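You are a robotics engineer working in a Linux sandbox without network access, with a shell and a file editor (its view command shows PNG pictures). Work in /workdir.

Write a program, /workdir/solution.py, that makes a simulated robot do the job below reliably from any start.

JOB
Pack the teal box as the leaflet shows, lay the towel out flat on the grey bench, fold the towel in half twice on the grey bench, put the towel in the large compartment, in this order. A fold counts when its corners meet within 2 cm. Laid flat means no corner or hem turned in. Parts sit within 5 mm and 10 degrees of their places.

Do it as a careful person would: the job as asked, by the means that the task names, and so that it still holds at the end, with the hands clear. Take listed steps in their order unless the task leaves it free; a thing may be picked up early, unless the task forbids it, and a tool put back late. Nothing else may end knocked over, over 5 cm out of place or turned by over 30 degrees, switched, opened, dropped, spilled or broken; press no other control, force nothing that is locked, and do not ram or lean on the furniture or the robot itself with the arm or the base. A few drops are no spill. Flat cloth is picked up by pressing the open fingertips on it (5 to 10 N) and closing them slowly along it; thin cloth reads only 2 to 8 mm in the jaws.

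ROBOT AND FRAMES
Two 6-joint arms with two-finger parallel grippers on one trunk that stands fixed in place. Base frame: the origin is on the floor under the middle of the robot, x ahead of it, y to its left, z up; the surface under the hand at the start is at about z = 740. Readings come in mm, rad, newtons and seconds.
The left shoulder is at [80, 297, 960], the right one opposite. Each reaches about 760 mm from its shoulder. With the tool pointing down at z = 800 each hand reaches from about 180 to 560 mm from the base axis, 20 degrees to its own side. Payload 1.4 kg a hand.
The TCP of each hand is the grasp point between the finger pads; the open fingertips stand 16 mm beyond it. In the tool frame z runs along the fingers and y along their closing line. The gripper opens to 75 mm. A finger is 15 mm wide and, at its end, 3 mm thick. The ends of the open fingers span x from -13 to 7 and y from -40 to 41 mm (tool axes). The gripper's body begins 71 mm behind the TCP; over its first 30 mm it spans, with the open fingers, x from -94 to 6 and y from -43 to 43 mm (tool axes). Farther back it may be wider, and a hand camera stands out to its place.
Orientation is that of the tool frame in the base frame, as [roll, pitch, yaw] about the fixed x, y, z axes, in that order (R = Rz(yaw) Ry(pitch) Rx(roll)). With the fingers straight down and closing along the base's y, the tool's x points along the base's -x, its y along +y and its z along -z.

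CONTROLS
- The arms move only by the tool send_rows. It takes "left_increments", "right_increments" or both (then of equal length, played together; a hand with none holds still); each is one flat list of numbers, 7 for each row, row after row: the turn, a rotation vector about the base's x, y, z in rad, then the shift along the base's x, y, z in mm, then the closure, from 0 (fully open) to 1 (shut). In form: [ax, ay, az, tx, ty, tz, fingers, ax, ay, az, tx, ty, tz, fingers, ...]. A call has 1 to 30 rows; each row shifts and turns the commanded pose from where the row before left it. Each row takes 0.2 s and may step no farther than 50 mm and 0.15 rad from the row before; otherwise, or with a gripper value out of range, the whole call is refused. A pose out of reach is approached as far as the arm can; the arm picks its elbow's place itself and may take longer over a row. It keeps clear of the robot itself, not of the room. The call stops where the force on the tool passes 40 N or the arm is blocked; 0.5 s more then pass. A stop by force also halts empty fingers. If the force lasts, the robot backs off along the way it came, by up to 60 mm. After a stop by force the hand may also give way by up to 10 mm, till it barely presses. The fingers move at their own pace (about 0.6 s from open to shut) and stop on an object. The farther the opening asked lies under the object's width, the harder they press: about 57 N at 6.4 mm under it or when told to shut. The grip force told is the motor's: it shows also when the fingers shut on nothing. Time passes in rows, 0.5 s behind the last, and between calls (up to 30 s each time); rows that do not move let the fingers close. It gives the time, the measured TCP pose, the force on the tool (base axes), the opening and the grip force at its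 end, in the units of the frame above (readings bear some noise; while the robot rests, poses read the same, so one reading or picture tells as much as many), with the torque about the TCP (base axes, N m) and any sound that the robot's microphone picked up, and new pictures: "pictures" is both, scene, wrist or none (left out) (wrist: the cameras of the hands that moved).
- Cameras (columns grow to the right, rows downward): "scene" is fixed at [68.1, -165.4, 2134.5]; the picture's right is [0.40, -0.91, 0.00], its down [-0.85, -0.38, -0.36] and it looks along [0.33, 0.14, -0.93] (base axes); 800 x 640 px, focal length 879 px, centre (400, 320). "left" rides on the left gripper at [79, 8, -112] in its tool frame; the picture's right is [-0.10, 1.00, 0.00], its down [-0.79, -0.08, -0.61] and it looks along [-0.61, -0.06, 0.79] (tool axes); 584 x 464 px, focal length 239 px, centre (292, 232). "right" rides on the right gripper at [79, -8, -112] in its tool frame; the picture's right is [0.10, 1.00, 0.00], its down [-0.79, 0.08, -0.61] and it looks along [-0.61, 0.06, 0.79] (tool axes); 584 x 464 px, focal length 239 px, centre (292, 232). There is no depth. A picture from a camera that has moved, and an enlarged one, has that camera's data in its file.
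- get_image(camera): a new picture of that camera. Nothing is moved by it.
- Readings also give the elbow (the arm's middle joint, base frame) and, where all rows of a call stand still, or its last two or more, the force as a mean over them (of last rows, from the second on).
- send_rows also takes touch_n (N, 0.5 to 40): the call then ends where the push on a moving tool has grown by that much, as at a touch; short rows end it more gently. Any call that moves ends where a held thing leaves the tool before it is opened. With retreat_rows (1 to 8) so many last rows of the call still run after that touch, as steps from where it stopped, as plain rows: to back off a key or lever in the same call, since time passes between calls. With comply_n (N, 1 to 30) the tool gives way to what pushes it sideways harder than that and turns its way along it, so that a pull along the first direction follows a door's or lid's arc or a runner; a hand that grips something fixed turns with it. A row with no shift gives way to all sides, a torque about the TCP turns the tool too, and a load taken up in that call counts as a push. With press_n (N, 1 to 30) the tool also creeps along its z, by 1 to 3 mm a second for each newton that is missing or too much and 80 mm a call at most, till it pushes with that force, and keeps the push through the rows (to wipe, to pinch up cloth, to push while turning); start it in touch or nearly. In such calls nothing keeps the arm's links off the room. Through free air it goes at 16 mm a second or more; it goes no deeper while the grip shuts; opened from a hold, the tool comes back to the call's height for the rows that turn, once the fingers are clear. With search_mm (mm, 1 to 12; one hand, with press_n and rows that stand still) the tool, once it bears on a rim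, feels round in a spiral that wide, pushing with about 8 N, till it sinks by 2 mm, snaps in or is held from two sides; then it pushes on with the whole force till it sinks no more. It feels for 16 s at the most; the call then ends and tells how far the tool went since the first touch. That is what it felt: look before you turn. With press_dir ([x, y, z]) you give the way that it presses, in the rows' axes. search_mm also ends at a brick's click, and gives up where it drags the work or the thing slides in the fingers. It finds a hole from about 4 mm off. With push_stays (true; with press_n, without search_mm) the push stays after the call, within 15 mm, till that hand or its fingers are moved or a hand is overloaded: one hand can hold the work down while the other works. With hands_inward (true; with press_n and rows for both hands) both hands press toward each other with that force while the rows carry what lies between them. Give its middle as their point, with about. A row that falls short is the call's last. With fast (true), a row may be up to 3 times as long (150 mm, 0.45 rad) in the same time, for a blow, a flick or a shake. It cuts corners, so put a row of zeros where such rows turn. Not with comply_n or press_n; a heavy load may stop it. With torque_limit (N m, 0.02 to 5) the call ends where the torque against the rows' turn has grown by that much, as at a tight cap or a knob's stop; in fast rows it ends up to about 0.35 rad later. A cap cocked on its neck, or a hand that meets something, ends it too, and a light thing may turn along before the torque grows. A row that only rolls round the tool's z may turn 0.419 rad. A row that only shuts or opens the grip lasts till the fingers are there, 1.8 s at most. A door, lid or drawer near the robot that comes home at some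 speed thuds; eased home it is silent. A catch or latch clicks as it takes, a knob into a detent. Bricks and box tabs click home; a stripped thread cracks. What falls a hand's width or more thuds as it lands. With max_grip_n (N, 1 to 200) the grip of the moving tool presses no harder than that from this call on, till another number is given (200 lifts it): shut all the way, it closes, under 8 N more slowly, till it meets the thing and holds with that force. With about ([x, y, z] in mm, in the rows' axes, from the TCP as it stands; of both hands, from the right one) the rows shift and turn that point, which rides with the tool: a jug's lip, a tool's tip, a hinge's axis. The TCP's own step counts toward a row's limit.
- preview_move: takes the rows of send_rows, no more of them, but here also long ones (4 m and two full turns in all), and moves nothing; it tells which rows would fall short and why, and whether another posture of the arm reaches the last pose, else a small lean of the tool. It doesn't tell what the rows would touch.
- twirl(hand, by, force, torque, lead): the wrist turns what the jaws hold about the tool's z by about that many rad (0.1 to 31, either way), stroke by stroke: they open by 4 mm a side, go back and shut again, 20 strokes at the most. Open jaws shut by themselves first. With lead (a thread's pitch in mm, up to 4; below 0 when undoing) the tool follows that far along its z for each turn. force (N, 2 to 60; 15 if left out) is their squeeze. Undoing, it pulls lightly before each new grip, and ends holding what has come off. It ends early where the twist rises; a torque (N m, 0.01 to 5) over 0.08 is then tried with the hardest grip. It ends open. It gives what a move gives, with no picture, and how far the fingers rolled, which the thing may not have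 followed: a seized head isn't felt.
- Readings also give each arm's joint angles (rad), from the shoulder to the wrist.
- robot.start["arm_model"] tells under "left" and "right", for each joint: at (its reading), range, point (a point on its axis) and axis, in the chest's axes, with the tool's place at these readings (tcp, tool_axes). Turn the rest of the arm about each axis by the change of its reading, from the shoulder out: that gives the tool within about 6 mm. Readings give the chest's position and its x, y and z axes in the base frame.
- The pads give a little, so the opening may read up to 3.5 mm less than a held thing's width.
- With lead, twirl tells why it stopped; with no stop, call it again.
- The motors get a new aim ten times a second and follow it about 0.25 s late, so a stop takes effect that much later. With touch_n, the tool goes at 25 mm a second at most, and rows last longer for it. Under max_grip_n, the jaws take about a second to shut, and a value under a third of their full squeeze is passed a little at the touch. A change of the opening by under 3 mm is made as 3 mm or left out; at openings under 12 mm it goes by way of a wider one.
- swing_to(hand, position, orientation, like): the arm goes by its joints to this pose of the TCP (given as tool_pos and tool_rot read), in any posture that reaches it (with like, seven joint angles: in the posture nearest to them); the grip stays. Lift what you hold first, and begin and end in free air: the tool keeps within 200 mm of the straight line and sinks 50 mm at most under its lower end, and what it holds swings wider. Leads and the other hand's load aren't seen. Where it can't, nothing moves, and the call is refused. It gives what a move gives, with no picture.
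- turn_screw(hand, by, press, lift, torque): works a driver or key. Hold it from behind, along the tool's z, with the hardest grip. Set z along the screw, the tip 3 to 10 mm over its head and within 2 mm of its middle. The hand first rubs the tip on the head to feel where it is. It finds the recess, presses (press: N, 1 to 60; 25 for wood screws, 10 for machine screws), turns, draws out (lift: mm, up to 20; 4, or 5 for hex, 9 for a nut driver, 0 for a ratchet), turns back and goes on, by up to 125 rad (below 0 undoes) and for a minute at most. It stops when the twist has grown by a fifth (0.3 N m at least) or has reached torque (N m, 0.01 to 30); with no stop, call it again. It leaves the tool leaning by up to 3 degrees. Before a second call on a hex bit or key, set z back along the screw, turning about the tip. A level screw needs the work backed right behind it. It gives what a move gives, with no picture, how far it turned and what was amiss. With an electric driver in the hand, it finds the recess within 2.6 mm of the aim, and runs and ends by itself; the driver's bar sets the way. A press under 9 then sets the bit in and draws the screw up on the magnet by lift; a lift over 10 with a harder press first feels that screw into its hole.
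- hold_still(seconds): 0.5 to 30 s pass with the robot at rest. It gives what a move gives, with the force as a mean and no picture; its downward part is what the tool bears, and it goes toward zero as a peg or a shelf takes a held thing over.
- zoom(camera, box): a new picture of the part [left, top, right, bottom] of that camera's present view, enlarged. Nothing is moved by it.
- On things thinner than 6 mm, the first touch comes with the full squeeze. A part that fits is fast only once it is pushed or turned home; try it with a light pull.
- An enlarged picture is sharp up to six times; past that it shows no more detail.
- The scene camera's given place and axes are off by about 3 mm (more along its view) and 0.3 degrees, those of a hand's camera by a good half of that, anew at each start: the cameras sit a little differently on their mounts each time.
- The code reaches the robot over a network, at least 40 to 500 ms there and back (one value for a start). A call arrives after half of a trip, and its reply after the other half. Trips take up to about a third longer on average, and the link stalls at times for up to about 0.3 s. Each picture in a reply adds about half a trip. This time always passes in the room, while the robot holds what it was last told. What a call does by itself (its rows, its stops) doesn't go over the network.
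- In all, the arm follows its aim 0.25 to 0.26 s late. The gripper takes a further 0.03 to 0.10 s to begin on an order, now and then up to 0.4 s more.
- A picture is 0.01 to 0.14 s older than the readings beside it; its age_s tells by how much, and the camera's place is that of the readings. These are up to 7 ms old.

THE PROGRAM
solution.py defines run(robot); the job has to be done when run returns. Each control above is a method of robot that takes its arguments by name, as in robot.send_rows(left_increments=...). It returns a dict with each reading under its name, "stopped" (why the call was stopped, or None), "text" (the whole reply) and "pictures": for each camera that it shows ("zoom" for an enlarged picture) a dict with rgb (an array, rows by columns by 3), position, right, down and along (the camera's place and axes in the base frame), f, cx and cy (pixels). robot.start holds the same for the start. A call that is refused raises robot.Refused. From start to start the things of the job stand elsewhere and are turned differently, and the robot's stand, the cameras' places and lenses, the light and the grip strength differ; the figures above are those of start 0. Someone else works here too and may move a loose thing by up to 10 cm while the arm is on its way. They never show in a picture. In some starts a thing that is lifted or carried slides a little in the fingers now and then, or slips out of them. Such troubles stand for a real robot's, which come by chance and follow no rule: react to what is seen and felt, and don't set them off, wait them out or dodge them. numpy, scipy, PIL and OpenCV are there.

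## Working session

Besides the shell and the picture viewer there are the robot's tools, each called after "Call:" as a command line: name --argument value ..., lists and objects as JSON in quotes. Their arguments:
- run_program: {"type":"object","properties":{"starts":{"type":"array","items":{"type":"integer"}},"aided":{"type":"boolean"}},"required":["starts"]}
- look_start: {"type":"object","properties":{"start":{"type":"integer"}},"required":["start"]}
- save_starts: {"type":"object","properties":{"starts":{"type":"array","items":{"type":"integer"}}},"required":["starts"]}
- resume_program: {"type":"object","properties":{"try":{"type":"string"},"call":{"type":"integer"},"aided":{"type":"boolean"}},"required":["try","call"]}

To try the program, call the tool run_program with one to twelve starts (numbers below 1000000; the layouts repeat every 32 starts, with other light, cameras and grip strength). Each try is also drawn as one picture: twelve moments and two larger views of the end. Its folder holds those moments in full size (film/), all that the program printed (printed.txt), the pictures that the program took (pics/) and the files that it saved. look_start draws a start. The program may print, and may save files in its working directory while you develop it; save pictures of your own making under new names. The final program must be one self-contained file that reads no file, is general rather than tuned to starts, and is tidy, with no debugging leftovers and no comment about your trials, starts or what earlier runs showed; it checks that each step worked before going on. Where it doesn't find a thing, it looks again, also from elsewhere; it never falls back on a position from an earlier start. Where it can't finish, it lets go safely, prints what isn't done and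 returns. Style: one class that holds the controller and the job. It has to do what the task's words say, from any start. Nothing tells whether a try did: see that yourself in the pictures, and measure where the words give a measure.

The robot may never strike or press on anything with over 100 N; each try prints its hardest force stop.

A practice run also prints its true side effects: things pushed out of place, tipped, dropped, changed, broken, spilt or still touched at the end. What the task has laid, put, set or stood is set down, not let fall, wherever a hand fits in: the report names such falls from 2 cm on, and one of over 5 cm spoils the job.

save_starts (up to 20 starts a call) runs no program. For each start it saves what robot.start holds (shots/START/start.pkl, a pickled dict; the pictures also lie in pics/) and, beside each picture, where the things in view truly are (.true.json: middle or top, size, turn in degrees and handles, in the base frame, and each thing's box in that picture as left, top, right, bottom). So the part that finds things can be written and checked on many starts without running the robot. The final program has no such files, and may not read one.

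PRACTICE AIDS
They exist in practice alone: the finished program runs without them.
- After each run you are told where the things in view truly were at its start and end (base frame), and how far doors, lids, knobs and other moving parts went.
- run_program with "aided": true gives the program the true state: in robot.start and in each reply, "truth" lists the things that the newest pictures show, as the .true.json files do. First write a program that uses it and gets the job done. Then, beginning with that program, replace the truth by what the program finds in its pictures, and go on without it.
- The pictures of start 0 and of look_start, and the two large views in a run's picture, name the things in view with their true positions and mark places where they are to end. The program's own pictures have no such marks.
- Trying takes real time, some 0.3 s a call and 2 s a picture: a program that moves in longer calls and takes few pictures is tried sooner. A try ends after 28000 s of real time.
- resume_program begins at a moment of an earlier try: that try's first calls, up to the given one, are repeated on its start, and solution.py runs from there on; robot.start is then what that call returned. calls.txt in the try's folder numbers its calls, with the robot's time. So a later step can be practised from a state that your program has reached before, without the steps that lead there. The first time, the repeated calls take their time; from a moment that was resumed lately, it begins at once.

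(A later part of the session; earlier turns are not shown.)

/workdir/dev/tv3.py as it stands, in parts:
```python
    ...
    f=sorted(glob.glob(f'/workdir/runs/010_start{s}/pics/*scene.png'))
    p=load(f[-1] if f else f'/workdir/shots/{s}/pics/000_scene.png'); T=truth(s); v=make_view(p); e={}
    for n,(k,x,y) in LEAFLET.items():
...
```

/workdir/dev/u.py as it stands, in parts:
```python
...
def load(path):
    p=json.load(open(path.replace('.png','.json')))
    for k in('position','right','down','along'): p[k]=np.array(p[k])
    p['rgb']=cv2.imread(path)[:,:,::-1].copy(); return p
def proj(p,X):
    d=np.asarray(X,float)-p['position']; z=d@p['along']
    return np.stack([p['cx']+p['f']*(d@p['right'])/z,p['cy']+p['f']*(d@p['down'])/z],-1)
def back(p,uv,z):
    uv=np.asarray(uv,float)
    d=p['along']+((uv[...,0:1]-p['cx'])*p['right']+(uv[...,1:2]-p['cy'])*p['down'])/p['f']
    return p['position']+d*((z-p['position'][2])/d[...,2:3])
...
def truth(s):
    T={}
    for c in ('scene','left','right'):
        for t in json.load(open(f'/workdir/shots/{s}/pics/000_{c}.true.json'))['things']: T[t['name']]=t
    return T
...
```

```bash
cd /workdir; cat src/g_pack.py src/z_run.py; cat dev/e3.py dev/ed.py dev/u.py
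```

```text
    # ------------------------------------------------------------ packing

    def goal(self, thing):
        if thing is self.inlay:
            return self.box.pose @ pose((SMALL_X, 0, FLOOR + SIZES['inlay'][2] / 2))
        kind, x, y = LEAFLET[thing.name]
        return self.inlay.pose @ pose((x, y, (SIZES[kind][2] - SIZES['inlay'][2]) / 2))

    def is_seated(self, thing):
        """Whether a thing is in its recess; a part that is halfway in slides home by itself."""
        error = np.linalg.inv(self.goal(thing)) @ thing.pose
        turn = np.arccos(np.clip(abs(error[2, 2]), 0, 1))
        if thing.kind != 'bottle':
            along = error[0, 0] if thing is self.inlay else abs(error[0, 0])
            turn = max(turn, np.arccos(np.clip(along, -1, 1)))
        self.note('seat', thing.name, error[:3, 3], turn / DEG)  #dbg
        height, angle = (5, 3 * DEG) if thing is self.inlay else (10, 8 * DEG)
        return np.hypot(*error[:2, 3]) < 4.5 and abs(error[2, 3]) < height and turn < angle

    def relays(self, thing, heights, upright):
        """Free places to set a thing down on the way, so as to take a better hold of it."""
        half = np.array(SIZES[thing.kind]) / 2
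        if thing is self.inlay:
            ways = [level_pose(0, 0, half[2], yaw * DEG) for yaw in range(0, 360, 30)]
            states = [self.box.pose @ level_pose(DIVIDER_X, side * 84, BOX_SIZE[2] + half[2], yaw)
                      for side in (-1, 1) for yaw in (-np.pi / 2, np.pi / 2)]
        else:
            ways = [way for way in resting_poses(thing.kind) if way[2, 2] > 0.5 or not upright]
            states = [self.box.pose @ shifted(way, (LARGE_X + x, y, FLOOR))
                      for way in ways for x in (-40, 30) for y in (-40, 40)]
        body = np.array(list(itertools.product(*(np.linspace(-h, h, 2 + int(h / 9)) for h in half))))
        taken = np.where(self.ground, grown(heights, 12), np.inf)
        spots = np.argwhere(taken[::14, ::14] <= BENCH) * 14 * MAP_CELL + MAP_CORNER
        states += [shifted(way, (x, y, BENCH)) for way in ways for x, y in spots
                   if x > PLATE_FRONT + 80]
        return [state for state in states
                if heights_at(taken if state[2, 3] < BENCH + half.max() + 1 and self.support(*state[:2, 3]) == BENCH
                              else heights, transform(state, body)).max()
                <= transform(state, body)[:, 2].min() + 1]

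    def plan(self, thing, barred):
        """The first move of the cheapest way to bring a thing to its place.

        The first states are the thing's pose and, as the closing fingers turn a soap square to
        them, poses a little askew from it. The goal follows, then places to regrasp from.
        """
        options = grasps(thing.kind)
        heights = height_map(self.known(), self.cloth, thing)
        maps = [(grown(heights, 2.5), 1.0, np.inf), (grown(heights, 7.5), 2.5, 1.5)]
        skews = np.array([0, 12, -12, 24, -24] if thing.kind == 'soap' else [0]) * DEG
        for effort, limit in enumerate((5, 20, np.inf)):
            states = [nudged(thing.pose, np.r_[UP * skew, 0, 0, 0]) for skew in skews]
            states += [self.goal(thing)] + (self.relays(thing, heights, effort == 1) if effort else [])
            costs, twins = (np.concatenate(part, 1) for part in zip(*(
                grasp_costs(arm, states, thing.kind, options, maps, SPARE)
                for arm in self.arms.values())))
            costs[:len(skews)] += 5 * np.abs(skews)[:, None]
            for state, column in barred:
                costs[state, column] = np.inf
            total, route = cheapest_route(costs, np.tile([3 + g.cost for g in options], 2), len(skews))
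            self.note('plan', thing.name, len(states), total - 3, route and [(HANDS[c // len(options)], int(c % len(options)), int(a), states[b][:3, 3].round().tolist(), round(heading(states[b][:, 0]) / DEG)) for c, a, b in route])  #dbg
            if total - 3 < limit:
                column, source, state = route[0]
                grasp = options[column % len(options)]
                before = np.linalg.inv(states[source]) @ twins[source, column]
                return Record(arm=self.arms[HANDS[column // len(options)]], key=(source, column),
                              skew=np.r_[UP * skews[source], 0, 0, 0], grasp=before @ grasp.tool,
                              width=grasp.width, final=state == len(skews),
                              place=twins[state, column] @ np.linalg.inv(before))
        raise Setback(f'no hand reaches the {thing.name}')

    def plan_in_reach(self, thing):
        """A move that the robot's own preview accepts as well."""
        barred = set()
        while True:
            move = self.plan(thing, barred)
            target = nudged(thing.pose, move.skew) @ move.grasp
            above = shifted(target, lift_of(target))
            path = self.route(move.arm, above)
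            if self.feasible(move.arm, path[::max(len(path) // 8, 1)] + [above, target]):
                return move
            barred.add(move.key)

    def pick(self, thing, move):
        arm, grasp, width, meant = move.arm, move.grasp, move.width, thing.pose
        arm.opening = min(width + SPARE + 6 * (thing is self.inlay) + 30 * abs(move.skew[2]), OPEN)
        target = nudged(thing.pose, move.skew) @ grasp
        lift = lift_of(target)
        self.travel({arm.hand: shifted(target, lift)})
        resting = np.abs(thing.pose[2, :3]).max() > 0.995
        doubt = spread(0.3, 3, 3, 0.5) if resting else spread(4, 4, 3, 3)
        for share in (0.38, 0.0):
            _, shares = self.look(arm, {thing.name: doubt}, learn=share > 0)
            if shares.get(thing.name, 0) < 0.3 + share / 3 or np.linalg.norm(gap(thing.pose, meant)[3:]) > 9:
                raise Setback(f'the {thing.name} is not where it was')
            target = shifted(nudged(thing.pose, move.skew) @ grasp, share * lift)
            self.approach(arm, target, 4.0 if share else 2.5, back=0.2 * lift)
        self.set_fingers({arm.hand: 0}, 3, max_grip_n=GRIP_FORCE[thing.kind])
        self.note('grip', arm.width, self.reply[arm.hand + '_gripper_force'])  #dbg
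        if not -5 < arm.width - width < 4:
            raise Setback(f'the fingers did not get hold of the {thing.name}')
        # The pads centre the thing between them and turn it square to them.
        error = gap(np.linalg.inv(self.tool(arm)) @ target, pose())
        seat = nudged(pose(), error * (0, 1, 0, 1, 0, 1)) @ np.linalg.inv(grasp)
        arm.held = Record(thing=thing, pose=seat, expected=seat, width=arm.width, doubt=JUST_GRIPPED,
                          home=self.tool(arm) @ seat)
        self.look(arm)
        arm.held.expected, arm.held.doubt = arm.held.pose, CARRIED
        self.glide(arm, shifted(self.tool(arm), lift), 10)

    def carry_to(self, arm, frame, step=5.0):
        """Bring the held thing to a pose; returns how far it stays off."""
        self.glide(arm, frame @ np.linalg.inv(arm.held.pose), step)
        return (self.tool(arm) @ arm.held.pose)[:3, 3] - frame[:3, 3]

    def insert(self, arm, thing, turn):
        """Lower the held thing into its place, guided by the hand camera."""
        loose = {'box': SHOVED, 'inlay': spread(0.01, 0.2, 0.5, 0.01)}
        half = np.array(SIZES[thing.kind]) / 2

        def at(height, shift=0.0, lean=0.0):
            tilt = rotation(np.array([3.5, -8, 0]) * lean * DEG)
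            return self.goal(thing) @ pose((shift, shift, height) - half, tilt) @ pose(half) @ turn

        if thing is self.inlay:
            # It goes in by one lowered corner, which the box's walls then guide.
            high, low, foot = (54, 3, 1), (38, 3, 1), -half
            stages = [(27, 3, 1), (26, -1.5, 1), (25, -1.5, 0.7), (23, -1, 0.35), (17, -0.5), (9,)]
        else:
            high, low, foot, stages = (40,), (24,), -half * UP, [(13,)]
        for _ in range(5):
            for _ in range(4):
                if 'box' not in self.look(arm, loose)[1]:
                    raise Setback('the box is not where it was')
                if np.linalg.norm(gap(thing.pose, at(*high))[3:] * (1, 1, 0.5)) < 6:
                    break
                self.carry_to(arm, at(*high), 10)
            offset = self.approach(arm, at(*low) @ np.linalg.inv(arm.held.pose), 1.3,
                                   transform(arm.held.pose @ np.linalg.inv(turn), foot))
            for stage in stages:
                off = self.carry_to(arm, shifted(at(*stage), offset), 4) + offset
                self.note('stage', stage, off, self.reply[arm.hand + '_ft_force'])  #dbg
            if off[2] < 5:
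                off = self.carry_to(arm, at(0), 4)
                self.note('stage', 0, off, self.reply[arm.hand + '_ft_force'])  #dbg
                self.look(arm, loose)
                if np.linalg.norm(gap(thing.pose, at(0))[3:]) < 7 and thing.pose[2, 2] ** 2 > 0.98:
                    return
            self.note('not in', gap(thing.pose, self.goal(thing)))  #dbg
            rise = at(*high)[2, 3] - (self.tool(arm) @ arm.held.pose)[2, 3]
            self.glide(arm, shifted(self.tool(arm), UP * rise), 6)
        raise Setback(f'the {thing.name} does not go into its place')

    def set_down(self, arm, frame):
        self.travel({arm.hand: shifted(frame @ np.linalg.inv(arm.held.pose), UP * HOVER)})
        for height, step in ((16, 10), (0, 4)):
            self.look(arm)
            off = self.carry_to(arm, shifted(frame, UP * height), step)
        if off[2] > 1:
            self.carry_to(arm, shifted(frame, -2 * UP))

    def let_go(self, arm):
        """Open the fingers just enough and draw the hand up."""
        if arm.held:
            arm.held.thing.pose = self.tool(arm) @ arm.held.pose
        arm.held = None
        if arm.opening < arm.width - 3:
            self.set_fingers({arm.hand: arm.width + 11}, 2)
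        tool = self.tool(arm)
        if tool[2, 3] < TRAVEL_HEIGHT - 40:
            self.move({arm.hand: line(tool, shifted(tool, lift_of(tool) * 0.3), 6)
                       + line(shifted(tool, lift_of(tool) * 0.3), shifted(tool, lift_of(tool)), 15)})

    def put_back(self, arm):
        """Free a hand; what it still holds goes back to where it came from."""
        for _ in range(2):
            with contextlib.suppress(Setback):
                if arm.held and abs(arm.width - arm.held.width) < 6:
                    self.set_down(arm, arm.held.home)
                break
        with contextlib.suppress(Setback):
            self.let_go(arm)

    def advance(self, thing):
        """Make one move with a thing: into its place, or to where that can be done from."""
        move = self.plan_in_reach(thing)
        arm, turn = move.arm, np.linalg.inv(self.goal(thing)) @ move.place
        self.pick(thing, move)
        if not move.final:
            self.set_down(arm, move.place)
            self.let_go(arm)
            return
        self.travel({arm.hand: shifted(move.place @ np.linalg.inv(arm.held.pose), UP * HOVER)})
        self.insert(arm, thing, turn)
        self.let_go(arm)
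        thing.pose, thing.seated = self.goal(thing) @ turn, True
        _, shares = self.look(arm, {'box': SHOVED, thing.name: spread(1.5, 2, 0.7, 3)})
        thing.seated = shares.get(thing.name, 0) > 0.35 and self.is_seated(thing)

    def pack(self):
        self.survey()
        for arm in self.arms.values():
            self.calibrate(arm)
        for name in ('inlay', *LEAFLET):
            thing = self.things[name]
            for _ in range(8):
                try:
                    self.survey()
                    if thing.pose is None:
                        raise Setback(f'the {name} is not in sight')
                    self.advance(thing)
                except Setback as setback:
                    print(setback)
                    self.note('SETBACK', setback)  #dbg
                    for arm in self.arms.values():
                        self.put_back(arm)
                if thing.seated:
                    break
            else:
                raise Setback(f'the {name} is not in its place')
        self.survey()


def run(robot):
    np.set_printoptions(precision=2, suppress=True, linewidth=200)  #dbg
    job = GiftPacker(robot)
    try:
        for arm in job.arms.values():
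            job.anchor(arm)
        job.pack()
    except Exception as e:  #dbg
        import traceback; job.note(traceback.format_exc()); print(repr(e), traceback.extract_tb(e.__traceback__)[-1])  #dbg
    finally:
        import pickle; pickle.dump(job.trace, open('trace.pkl', 'wb'))  #dbg
        pickle.dump({k: v for k, v in vars(job).items() if k not in ('robot', 'reply', 'scene')}, open('state.pkl', 'wb'))  #dbg
from base import *
def run(robot):
    b=Base(robot); D=np.radians
    def T(tag,pic=True):
        r=robot.get_image(camera='scene') if pic else b.r
        t=b.tr('towel',r); print(tag,b.pose('right')[0],b.r['right_width'],b.r['right_ft_force'],t and (t['own_corners'],t['lies_open'],t['top_z'])); return t
    b.jgo('left',[300,480,980],aim(0))
    h='right'
    b.jgo(h,[300,-400,980],aim(0))
    t=T('start'); c=np.array(t['own_corners'][3]); m=np.array(t['centre']); d=(m-c)[:2]; d/=np.linalg.norm(d)
    g=c[:2]+d*22; R=aim(np.arctan2(d[1],d[0]),D(0))
    b.jgo(h,[*g,830],R); b.fingers(h,.45); b.go(h,[*g,775]); b.go(h,[*g,735],touch_n=4); T('touch',0)
    b.send({h:[b.cmd[h]]*8},{h:list(np.linspace(.5,1,8))},press_n=7,pictures='wrist'); T('shut',0); print(b.r['text'])
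    b.cmd[h]=b.pose(h)
    b.go(h,[*g,800],R,step=15,pictures='wrist'); T('lift')
    b.jgo(h,[450,-120,1000],aim(D(20),D(40))); T('up')
    b.jgo(h,[480,-100,1220],aim(D(20),D(80)),pictures='wrist'); T('up')
    b.jgo('left',[400,200,960],aim(D(-90),D(50)),pictures='wrist'); T('look',0)
    b.jgo('left',[300,480,980],aim(0))
    b.jgo(h,[600,-60,1100],aim(D(20),D(70))); T('down')
    b.send({h:b.line(h,[480,-120,900],aim(D(20),D(30)),step=20)}); T('down')
    b.send({h:b.line(h,[330,-190,775],aim(D(20),D(10)),step=20)}); T('down')
    b.fingers(h,.3); b.go(h,[330,-190,900]); b.jgo(h,[300,-400,980],aim(0)); T('end')
def sub(f,a,b):
    s=open('/workdir/src/'+f).read(); assert a in s,(f,a); open('/workdir/src/'+f,'w').write(s.replace(a,b))
def between(f,a,b,new):
    s=open('/workdir/src/'+f).read(); i=s.index(a); j=s.index(b,i) if b else len(s); open('/workdir/src/'+f,'w').write(s[:i]+new+s[j:])
import cv2,json,pickle,numpy as np
def load(path):
    p=json.load(open(path.replace('.png','.json')))
    for k in('position','right','down','along'): p[k]=np.array(p[k])
    p['rgb']=cv2.imread(path)[:,:,::-1].copy(); return p
def proj(p,X):
    d=np.asarray(X,float)-p['position']; z=d@p['along']
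    return np.stack([p['cx']+p['f']*(d@p['right'])/z,p['cy']+p['f']*(d@p['down'])/z],-1)
def back(p,uv,z):
    uv=np.asarray(uv,float)
    d=p['along']+((uv[...,0:1]-p['cx'])*p['right']+(uv[...,1:2]-p['cy'])*p['down'])/p['f']
    return p['position']+d*((z-p['position'][2])/d[...,2:3])
def start(s): return pickle.load(open(f'/workdir/shots/{s}/start.pkl','rb'))
def truth(s):
    T={}
    for c in ('scene','left','right'):
        for t in json.load(open(f'/workdir/shots/{s}/pics/000_{c}.true.json'))['things']: T[t['name']]=t
    return T
np.set_printoptions(precision=2,suppress=True,linewidth=160)
```

```bash
cd /workdir; ls runs; ls runs/019_start30 runs/018_start0; cat shots/0/pics/000_scene.true.json | python -c "
import json,sys
d=json.load(sys.stdin)
for t in d['things']:
    if 'towel' in t['name'] or 'bench' in t['name'] or 'shirt' in t['name'].lower(): print(t)
print([t['name'] for t in d['things']]); print({k:v for k,v in d.items() if k!='things'})"; cat dev/base.py
```

```text
002_start1
004_start0
005_start4
006_start24
007_start4
007_start6
007_start7
008_start7
009_start30
010_start0
010_start1
010_start13
010_start21
010_start30
010_start8
011_start1
011_start7
012_start1
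012_start7
013_start1
013_start7
014_start12
014_start7
015_start0
015_start1
015_start7
016_start7
017_start0
017_start1
017_start13
017_start16
017_start30
017_start31
018_start0
018_start13
018_start30
018_start31
019_start2
019_start27
019_start30
019_start31
019_start9
runs/018_start0:
calls.txt
film
film.png
log.txt
ov
pics
printed.txt
solution.py
state.pkl
trace.pkl

runs/019_start30:
calls.txt
film
film.png
log.txt
ov
pics
printed.txt
solution.py
state.pkl
trace.pkl
{'name': 'towel', 'centre': [428.0, -43.0, 762.0], 'corners': [[365.0, 23.0, 766.0], [333.0, -156.0, 744.0], [538.0, -64.0, 750.0], [455.0, 34.0, 743.0]], 'top_z': 795.0, 'own_corners': [[413.0, 33.0, 766.0], [473.0, -33.0, 743.0], [455.0, 34.0, 743.0], [333.0, -156.0, 744.0]], 'lies_open': 0.27, 'box': [414, 353, 468, 465]}
{'name': 'grey bench', 'top': [595.0, -230.0, 740.0], 'size': [1500.0, 680.0], 'yaw': -90.0}
['foam inlay', 'orange lotion bottle', 'blue lotion bottle', 'green lotion bottle', 'red lotion bottle', 'purple wrapped soap', 'pink wrapped soap', 'cream wrapped soap', 'towel', 'grey bench', 'large compartment', 'teal box', 'pink sample box', 'white mailer right inner wall']
{'time_s': 0.0}
"""dev motion library"""
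import numpy as np, cv2, pickle
from scipy.spatial.transform import Rotation as Rot
np.set_printoptions(precision=2,suppress=True,linewidth=160)
HANDS=('left','right')
def rv(v): return cv2.Rodrigues(np.asarray(v,float))[0]
def lg(R): return Rot.from_matrix(R).as_rotvec()
def aim(yaw,tilt=0.0):
    return rv([0,0,yaw])@rv([0,-tilt,0])@np.diag([-1.,1,-1])
class Arm:
    def __init__(s,m,chest):
        k=[0,1,3,4,5,6]
        s.at=np.array(m['at'])[k]; s.lim=np.array(m['range'])[k]
        s.P=np.array(m['point'])[k]+chest; s.A=np.array(m['axis'])[k]; s.A/=np.linalg.norm(s.A,axis=1)[:,None]
        s.p0=np.array(m['tcp'])+chest; s.R0=Rot.from_matrix(np.array(m['tool_axes']).T).as_matrix()
        s.sg=np.sign(s.A[0,2])
        P=s.P; s.r0=np.linalg.norm((P[1]-P[0])[:2]); s.L1=np.linalg.norm(P[2]-P[1]); s.L2=np.linalg.norm(P[3]-P[2])
        s.bend=s.at[2]-np.arccos((P[2]-P[1])@(P[3]-P[2])/s.L1/s.L2)
        W=P[4]+s.A[4]*((P[3]-P[4])@s.A[4]); s.L3=np.linalg.norm(W-P[3]); s.w=s.R0.T@(s.p0-W)
    def fk(s,q,full=False):
        R=np.eye(3); t=np.zeros(3); pts=[];ax=[]
        for i in range(6):
            pts.append(R@s.P[i]+t); ax.append(R@s.A[i])
            Q=rv(s.A[i]*(q[i]-s.at[i])); t=t+R@(s.P[i]-Q@s.P[i]); R=R@Q
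        if full: return R@s.p0+t,R@s.R0,np.array(pts),np.array(ax)
        return R@s.p0+t,R@s.R0
    def ik(s,p,R):
        W=p-R@s.w; d=W-s.P[0]; ph=np.arctan2(d[1],d[0])
        er=np.array([np.cos(ph),np.sin(ph),0]); n=np.array([-er[1],er[0],0]); z=R[:,2]
        be=np.arcsin(np.clip(z@n,-1,1)); tau=np.arctan2(z@er,z[2])%(2*np.pi)
        h=np.hypot(d[0],d[1])-s.r0-s.L3*np.sin(tau); v=W[2]-s.P[1][2]-s.L3*np.cos(tau)
        c=(h*h+v*v-s.L1**2-s.L2**2)/(2*s.L1*s.L2)
        if abs(c)>1: return None
        e=np.arccos(c); q2=np.arctan2(h,v)-np.arctan2(s.L2*np.sin(e),s.L1+s.L2*np.cos(e)); q3=e+s.bend
        x0=er*np.cos(tau)-np.array([0,0,np.sin(tau)])
        roll=np.arctan2(np.cross(x0,R[:,0])@z,x0@R[:,0])
        return np.array([s.sg*ph,q2,q3,tau-q2-q3,np.pi/2-s.sg*be,s.sg*roll])
    def margin(s,q):
        if q is None: return -1
        return min((q-s.lim[:,0]).min(),(s.lim[:,1]-q).min(),q[2]-s.bend-0.25)
class Base:
    def __init__(s,robot):
        s.robot=robot; s.r=robot.start; s.log=[]
        m=robot.start.get('arm_model') or pickle.load(open('/workdir/shots/0/start.pkl','rb'))['arm_model']
        s.arm={h:Arm(m[h],np.array([0,0,960.])) for h in HANDS}
        s.grip={h:max(0,1-s.r[h+'_width']/75) if s.r[h+'_width']>12 else 1 for h in HANDS}
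        s.cmd={h:s.pose(h) for h in HANDS}
    def pose(s,h): return np.array(s.r[h+'_tool_pos']),Rot.from_euler('xyz',s.r[h+'_tool_rot']).as_matrix()
    def q(s,h): return np.array(s.r[h+'_joint angles'])[[0,1,3,4,5,6]]
    def tr(s,name='towel',r=None):
        for t in (r or s.r).get('truth',[]):
            if t['name']==name: return t
    def send(s,paths,grips=None,**kw):
        """paths: hand -> list of commanded (p,R)"""
        n=max(len(v) for v in paths.values())
        for a in range(0,n,30):
            k={}
            for h,path in paths.items():
                rows=[]; p0,R0=s.cmd[h]
                for i in range(a,min(n,a+30)):
                    p,R=path[min(i,len(path)-1)]
                    g=s.grip[h] if not grips or h not in grips else grips[h][min(i,len(grips[h])-1)]
                    rows+=[*lg(R@R0.T),*(p-p0),g]; p0,R0=p,R; s.grip[h]=g
                k[h+'_increments']=[float(v) for v in rows]; s.cmd[h]=(p0,R0)
            k2=dict(kw)
            if a+30<n: k2.pop('pictures',None)
            s.r=s.robot.send_rows(**k,**k2)
            odd=[f'{k}: {v}' for k,v in s.r.items() if 'reach' in k]
            if s.r['stopped'] or odd:
                print('  !',s.r['stopped'],odd)
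                for h in paths: s.cmd[h]=s.pose(h)
                break
        return s.r
    def line(s,h,p,R=None,step=40,n=None,frm=None):
        p0,R0=frm or s.cmd[h]; R=R0 if R is None else R; p=np.array(p,float); w=lg(R@R0.T)
        n=n or max(1,int(np.ceil(max(np.linalg.norm(p-p0)/step,np.linalg.norm(w)/0.14))))
        return [(p0+(p-p0)*t,rv(w*t)@R0) for t in np.arange(1,n+1)/n]
    def jline(s,h,p,R,frm=None):
        a=s.arm[h]; q0=a.ik(*(frm or s.cmd[h])); q1=a.ik(np.array(p,float),R)
        assert a.margin(q1)>0,(h,p,q1)
        ts=np.linspace(0,1,41); F=[a.fk(q0+(q1-q0)*t) for t in ts]
        c=np.r_[0,np.cumsum([max(np.linalg.norm(F[i+1][0]-F[i][0])/45,np.linalg.norm(lg(F[i+1][1]@F[i][1].T))/.14) for i in range(40)])]
        n=max(1,int(np.ceil(c[-1])))
        return [a.fk(q0+(q1-q0)*t) for t in np.interp(np.arange(1,n)/n*c[-1],c,ts)]+[(np.array(p,float),R)]
    def go(s,h,p,R=None,step=40,**kw): return s.send({h:s.line(h,p,R,step)},**kw)
    def jgo(s,h,p,R,**kw): return s.send({h:s.jline(h,p,R)},**kw)
    def fingers(s,h,g,n=1,**kw): return s.send({h:[s.cmd[h]]*n},{h:[g]},**kw)
    def off(s,h):
        p,R=s.pose(h); return np.r_[p-s.cmd[h][0],np.degrees(lg(R@s.cmd[h][1].T))]
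```

View /workdir/start0/pics/000_scene.png

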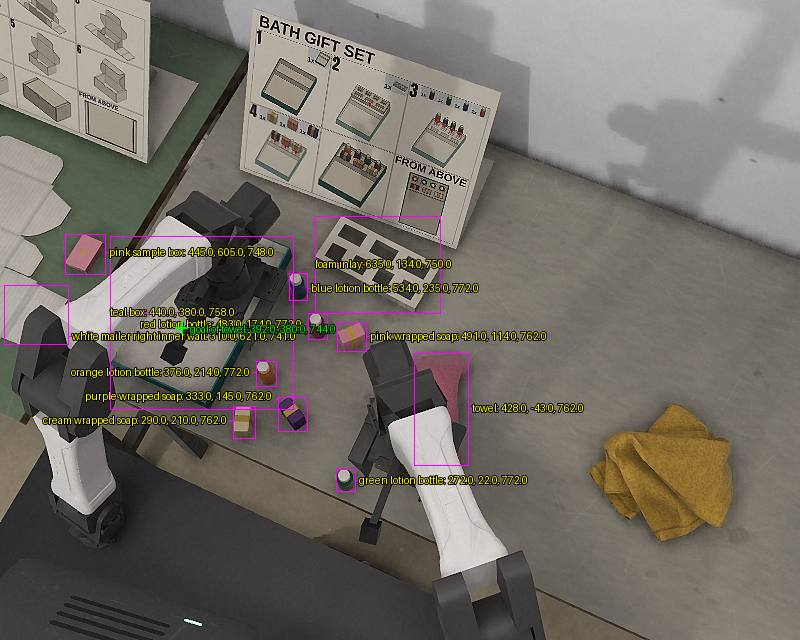

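```bash
cd /workdir/dev; cat > tw1.py <<'E'
from u import *
ims=[]
for s in range(32):
    T=truth(s); t=T.get('towel'); b=T['teal box']; g=T['grey bench']
    oc=np.array(t['own_corners']); c=np.array(t['centre'])
    print(s,'box',b.get('centre',b.get('top')),'bench',g['top'],g['size'],'towel',c,t['lies_open'],t['top_z'],(oc-[c[0],c[1],740]).astype(int).tolist())
    p=load(f'/workdir/shots/{s}/pics/000_scene.png')
    r,cc=np.indices((240,240)); X=np.stack([c[0]+150-r*1.25,c[1]+150-cc*1.25,np.full(r.shape,755.)],-1)
    uv=proj(p,X).astype(np.float32); im=cv2.remap(p['rgb'][:,:,::-1].copy(),uv[...,0],uv[...,1],cv2.INTER_CUBIC)
    cv2.putText(im,str(s),(3,15),0,.5,(0,255,255),1); ims.append(im)
cv2.imwrite('t.jpg',np.vstack([np.hstack(ims[i:i+8]) for i in range(0,32,8)]))
E
python tw1.py
```

```text
0 box [440.0, 380.0, 758.0] bench [595.0, -230.0, 740.0] [1500.0, 680.0] towel [428. -43. 762.] 0.27 795.0 [[-15, 76, 26], [45, 10, 3], [27, 77, 3], [-95, -113, 4]]
1 box [490.0, 330.0, 758.0] bench [645.0, -280.0, 740.0] [1500.0, 680.0] towel [447. -83. 762.] 0.24 798.0 [[-24, 67, 35], [43, 5, 2], [27, 75, 3], [-115, -75, 3]]
2 box [390.0, 430.0, 758.0] bench [545.0, -180.0, 740.0] [1500.0, 680.0] towel [438. -42. 764.] 0.22 803.0 [[-37, 73, 4], [31, 16, 3], [7, 76, 3], [-80, -103, 3]]
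3 box [490.0, 480.0, 758.0] bench [645.0, -130.0, 740.0] [1500.0, 680.0] towel [462.  58. 764.] 0.22 801.0 [[-36, 73, 3], [30, 14, 3], [8, 74, 3], [-80, -98, 3]]
4 box [490.0, 380.0, 758.0] bench [645.0, -230.0, 740.0] [1500.0, 680.0] towel [462. -67. 762.] 0.24 801.0 [[-9, 73, 23], [40, 7, 3], [45, 67, 3], [-113, -69, 3]]
5 box [440.0, 430.0, 758.0] bench [595.0, -180.0, 740.0] [1500.0, 680.0] towel [412. -41. 762.] 0.23 801.0 [[-33, 67, 8], [30, 18, 2], [31, 71, 5], [-86, -113, 3]]
6 box [390.0, 380.0, 758.0] bench [545.0, -230.0, 740.0] [1500.0, 680.0] towel [371. -77. 763.] 0.24 799.0 [[-30, 71, 18], [39, 12, 3], [25, 79, 3], [-96, -101, 3]]
7 box [390.0, 330.0, 758.0] bench [545.0, -280.0, 740.0] [1500.0, 680.0] towel [ 370. -147.  762.] 0.26 797.0 [[-87, 58, 20], [42, 18, 2], [26, 78, 3], [-93, -96, 3]]
8 box [440.0, 280.0, 758.0] bench [595.0, -330.0, 740.0] [1500.0, 680.0] towel [ 428. -143.  762.] 0.27 795.0 [[-15, 76, 26], [45, 10, 3], [27, 77, 3], [-95, -113, 4]]
9 box [390.0, 480.0, 758.0] bench [545.0, -130.0, 740.0] [1500.0, 680.0] towel [378.  57. 762.] 0.27 795.0 [[-15, 76, 26], [45, 10, 3], [27, 77, 3], [-95, -113, 4]]
10 box [440.0, 380.0, 758.0] bench [595.0, -230.0, 740.0] [1500.0, 680.0] towel [439. -82. 763.] 0.24 798.0 [[-21, 75, 6], [37, 13, 2], [35, 79, 3], [-105, -93, 3]]
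11 box [390.0, 380.0, 758.0] bench [545.0, -230.0, 740.0] [1500.0, 680.0] towel [411. -87. 761.] 0.26 797.0 [[-16, 75, 18], [43, 12, 3], [45, 79, 3], [-106, -103, 3]]
12 box [490.0, 330.0, 758.0] bench [645.0, -280.0, 740.0] [1500.0, 680.0] towel [ 450. -136.  764.] 0.22 802.0 [[-10, 74, 19], [39, 7, 3], [28, 69, 3], [-104, -73, 4]]
13 box [490.0, 430.0, 758.0] bench [645.0, -180.0, 740.0] [1500.0, 680.0] towel [478.   7. 762.] 0.27 795.0 [[-15, 76, 26], [45, 10, 3], [27, 77, 3], [-95, -113, 4]]
14 box [390.0, 430.0, 758.0] bench [545.0, -180.0, 740.0] [1500.0, 680.0] towel [417. -34. 762.] 0.25 799.0 [[-34, 75, 11], [42, 18, 2], [34, 82, 3], [-89, -111, 3]]
15 box [390.0, 380.0, 758.0] bench [545.0, -230.0, 740.0] [1500.0, 680.0] towel [ 384. -100.  761.] 0.24 791.0 [[-30, 60, 22], [33, 12, 2], [15, 77, 3], [-91, -109, 3]]
16 box [490.0, 280.0, 758.0] bench [645.0, -330.0, 740.0] [1500.0, 680.0] towel [ 481. -121.  763.] 0.24 803.0 [[-29, 72, 27], [36, 11, 2], [17, 70, 3], [-102, -93, 3]]Traceback (most recent call last):
  File "/workdir/dev/tw1.py", line 4, in <module>
    T=truth(s); t=T.get('towel'); b=T['teal box']; g=T['grey bench']
                                                     ~^^^^^^^^^^^^^^
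KeyError: 'grey bench'
```

View /workdir/dev/t.jpg

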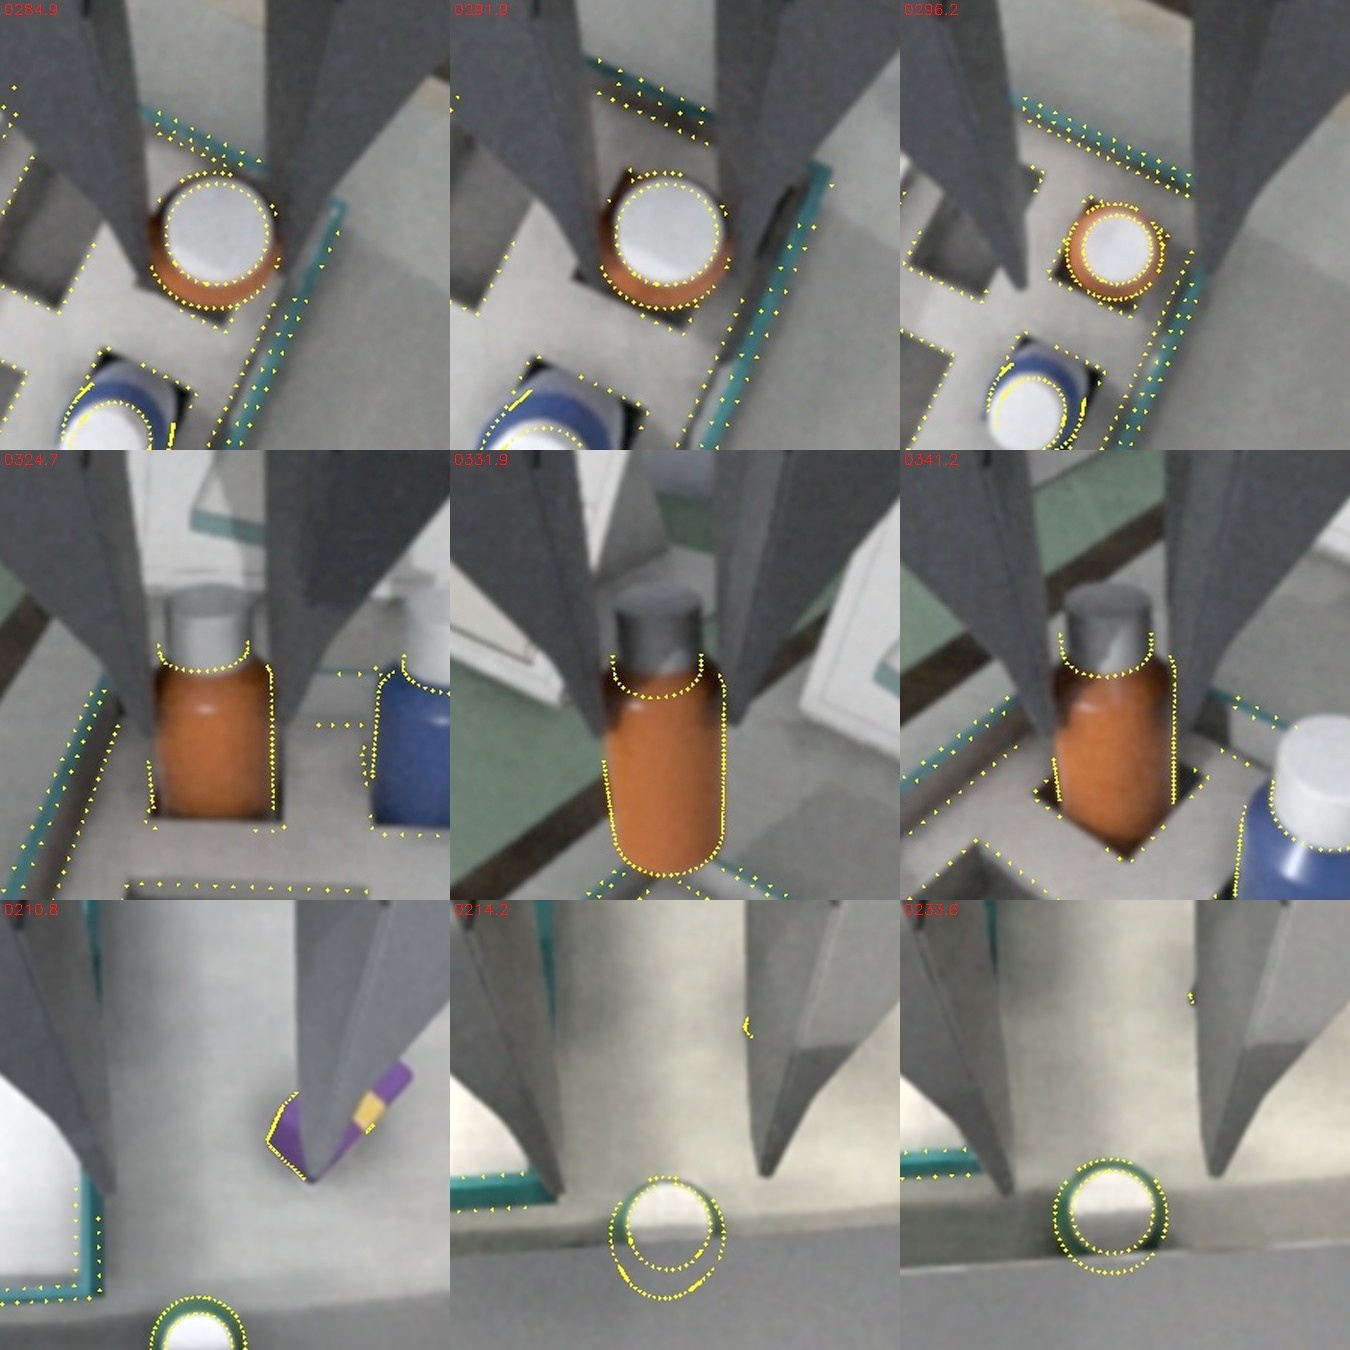

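```bash
cd /workdir/dev; sed -i "s/g=T\['grey bench'\]/g=T.get('grey bench',{'top':0,'size':0})/; s/    oc=np.array/    if t is None: ims.append(np.zeros((240,240,3),np.uint8)); continue\n    oc=np.array/" tw1.py; python tw1.py | tail -15 | cut -c1-200
```

```text
13 box [490.0, 430.0, 758.0] bench [645.0, -180.0, 740.0] [1500.0, 680.0] towel [478.   7. 762.] 0.27 795.0 [[-15, 76, 26], [45, 10, 3], [27, 77, 3], [-95, -113, 4]]
14 box [390.0, 430.0, 758.0] bench [545.0, -180.0, 740.0] [1500.0, 680.0] towel [417. -34. 762.] 0.25 799.0 [[-34, 75, 11], [42, 18, 2], [34, 82, 3], [-89, -111, 3]]
15 box [390.0, 380.0, 758.0] bench [545.0, -230.0, 740.0] [1500.0, 680.0] towel [ 384. -100.  761.] 0.24 791.0 [[-30, 60, 22], [33, 12, 2], [15, 77, 3], [-91, -109, 3]]
16 box [490.0, 280.0, 758.0] bench [645.0, -330.0, 740.0] [1500.0, 680.0] towel [ 481. -121.  763.] 0.24 803.0 [[-29, 72, 27], [36, 11, 2], [17, 70, 3], [-102, -93, 3]]
17 box [390.0, 330.0, 758.0] bench 0 0 towel [ 433. -145.  761.] 0.25 794.0 [[3, 66, 22], [39, 3, 3], [71, 58, 3], [-136, -53, 3]]
18 box [490.0, 380.0, 758.0] bench [645.0, -230.0, 740.0] [1500.0, 680.0] towel [ 465. -103.  761.] 0.23 792.0 [[-26, 61, 21], [32, 17, 2], [13, 66, 3], [-99, -99, 4]]
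19 box [440.0, 380.0, 758.0] bench [595.0, -230.0, 740.0] [1500.0, 680.0] towel [448. -71. 762.] 0.25 797.0 [[-13, 68, 21], [41, 9, 2], [42, 70, 3], [-105, -101, 3]]
20 box [390.0, 330.0, 758.0] bench [545.0, -280.0, 740.0] [1500.0, 680.0] towel [ 370. -124.  763.] 0.23 801.0 [[-20, 83, 9], [40, 8, 3], [45, 65, 3], [-107, -80, 3]]
21 box [440.0, 280.0, 758.0] bench [595.0, -330.0, 740.0] [1500.0, 680.0] towel [ 428. -143.  762.] 0.27 795.0 [[-15, 76, 26], [45, 10, 3], [27, 77, 3], [-95, -113, 4]]
22 box [440.0, 380.0, 758.0] bench [595.0, -230.0, 740.0] [1500.0, 680.0] towel [450. -68. 762.] 0.23 796.0 [[-18, 69, 22], [37, 9, 2], [30, 63, 3], [-103, -99, 3]]
23 box [440.0, 430.0, 758.0] bench [595.0, -180.0, 740.0] [1500.0, 680.0] towel [417. -48. 762.] 0.23 796.0 [[-26, 62, 13], [34, 15, 3], [3, 62, 3], [-95, -110, 5]]
24 box [440.0, 430.0, 758.0] bench [595.0, -180.0, 740.0] [1500.0, 680.0] towel [418.   5. 762.] 0.24 799.0 [[-14, 73, 13], [39, 5, 2], [38, 74, 3], [-115, -89, 3]]
25 box [440.0, 430.0, 758.0] bench [595.0, -180.0, 740.0] [1500.0, 680.0] towel [424. -17. 763.] 0.22 799.0 [[-18, 72, 19], [41, 9, 3], [25, 76, 3], [-98, -83, 4]]
26 box [440.0, 330.0, 758.0] bench [595.0, -280.0, 740.0] [1500.0, 680.0] towel [ 428. -151.  763.] 0.24 801.0 [[-36, 66, 34], [40, 12, 2], [14, 74, 3], [-97, -94, 3]]
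27 box [440.0, 330.0, 758.0] bench [595.0, -280.0, 740.0] [1500.0, 680.0] towel [408. -94. 764.] 0.22 804.0 [[-14, 74, 17], [40, 9, 3], [25, 69, 3], [-96, -80, 3]]Traceback (most recent call last):
  File "/workdir/dev/tw1.py", line 4, in <module>
    T=truth(s); t=T.get('towel'); b=T['teal box']; g=T.get('grey bench',{'top':0,'size':0})
                                    ~^^^^^^^^^^^^
KeyError: 'teal box'
```

View /workdir/dev/t.jpg

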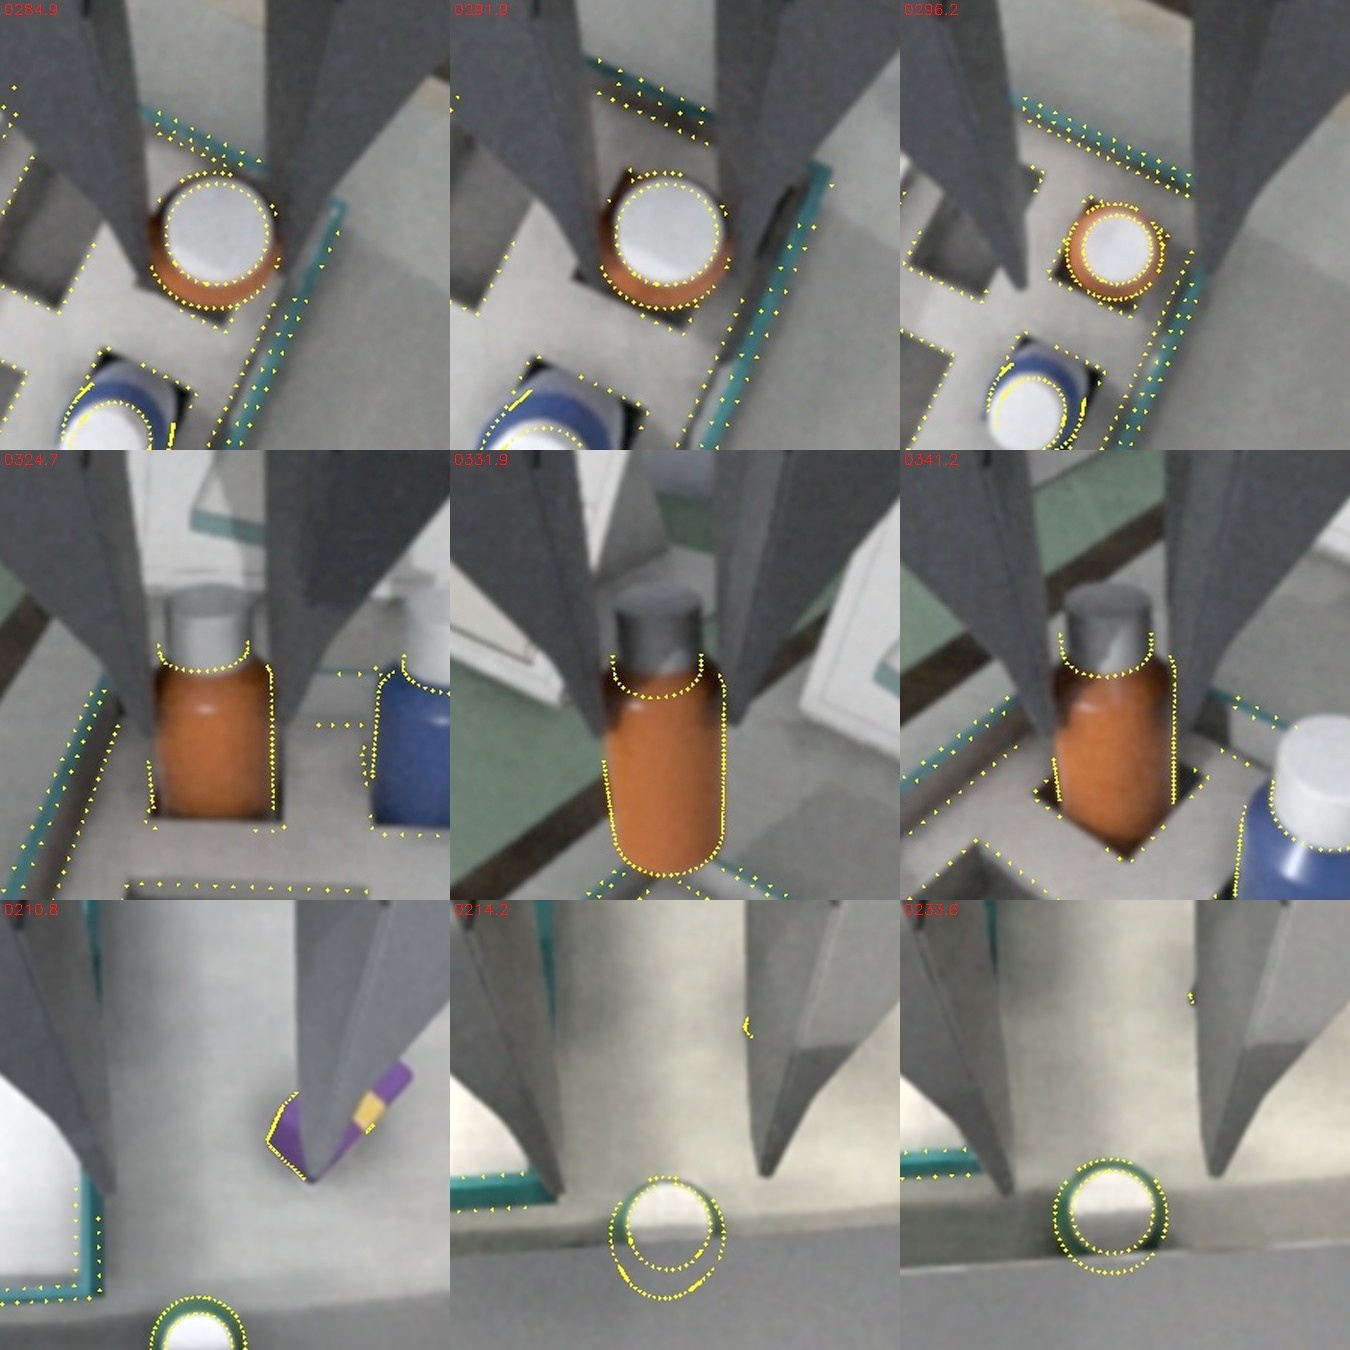

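```bash
cd /workdir/dev; rm t.jpg; cat > tw1.py <<'E'
from u import *
import glob
ims=[]
for r,s in [('018_start0',0),('017_start1',1),('019_start2',2),('019_start9',9),('018_start13',13),('017_start16',16),('019_start27',27),('019_start30',30)]:
    t=truth(s)['towel']; oc=np.array(t['own_corners']); c=np.array(t['centre'])
    f=sorted(glob.glob(f'/workdir/runs/{r}/pics/*zoom*.png')); 
    p=load(f[0])
    rr,cc=np.indices((400,400)); X=np.stack([c[0]+150-rr*.75,c[1]+150-cc*.75,np.full(rr.shape,755.)],-1)
    uv=proj(p,X).astype(np.float32); im=cv2.remap(p['rgb'][:,:,::-1].copy(),uv[...,0],uv[...,1],cv2.INTER_CUBIC)
    im=cv2.convertScaleAbs(im,alpha=1.5)
    for i,k in enumerate(oc):
        k=back(p,proj(p,k),755); u=(int((c[1]+150-k[1])/.75),int((c[0]+150-k[0])/.75)); cv2.putText(im,str(i),u,0,.5,(0,255,0),1); cv2.circle(im,u,2,(0,255,0),-1)
    cv2.putText(im,str(s),(3,15),0,.5,(0,255,255),1); ims.append(im)
cv2.imwrite('t.jpg',np.vstack([np.hstack(ims[i:i+4]) for i in range(0,8,4)]))
E
python tw1.py && ls -la t.jpg; ls ../runs/018_start0/pics | head -20
```

```text
-rw-r--r-- 1 agent agent 295242 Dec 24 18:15 t.jpg
000_left.json
000_left.png
000_right.json
000_right.png
000_scene.json
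000_scene.png
005_scene.json
005_scene.png
006_zoom.json
006_zoom.png
009_left.json
009_left.png
012_left.json
012_left.png
015_left.json
015_left.png
018_left.json
018_left.png
021_left.json
021_left.png
```

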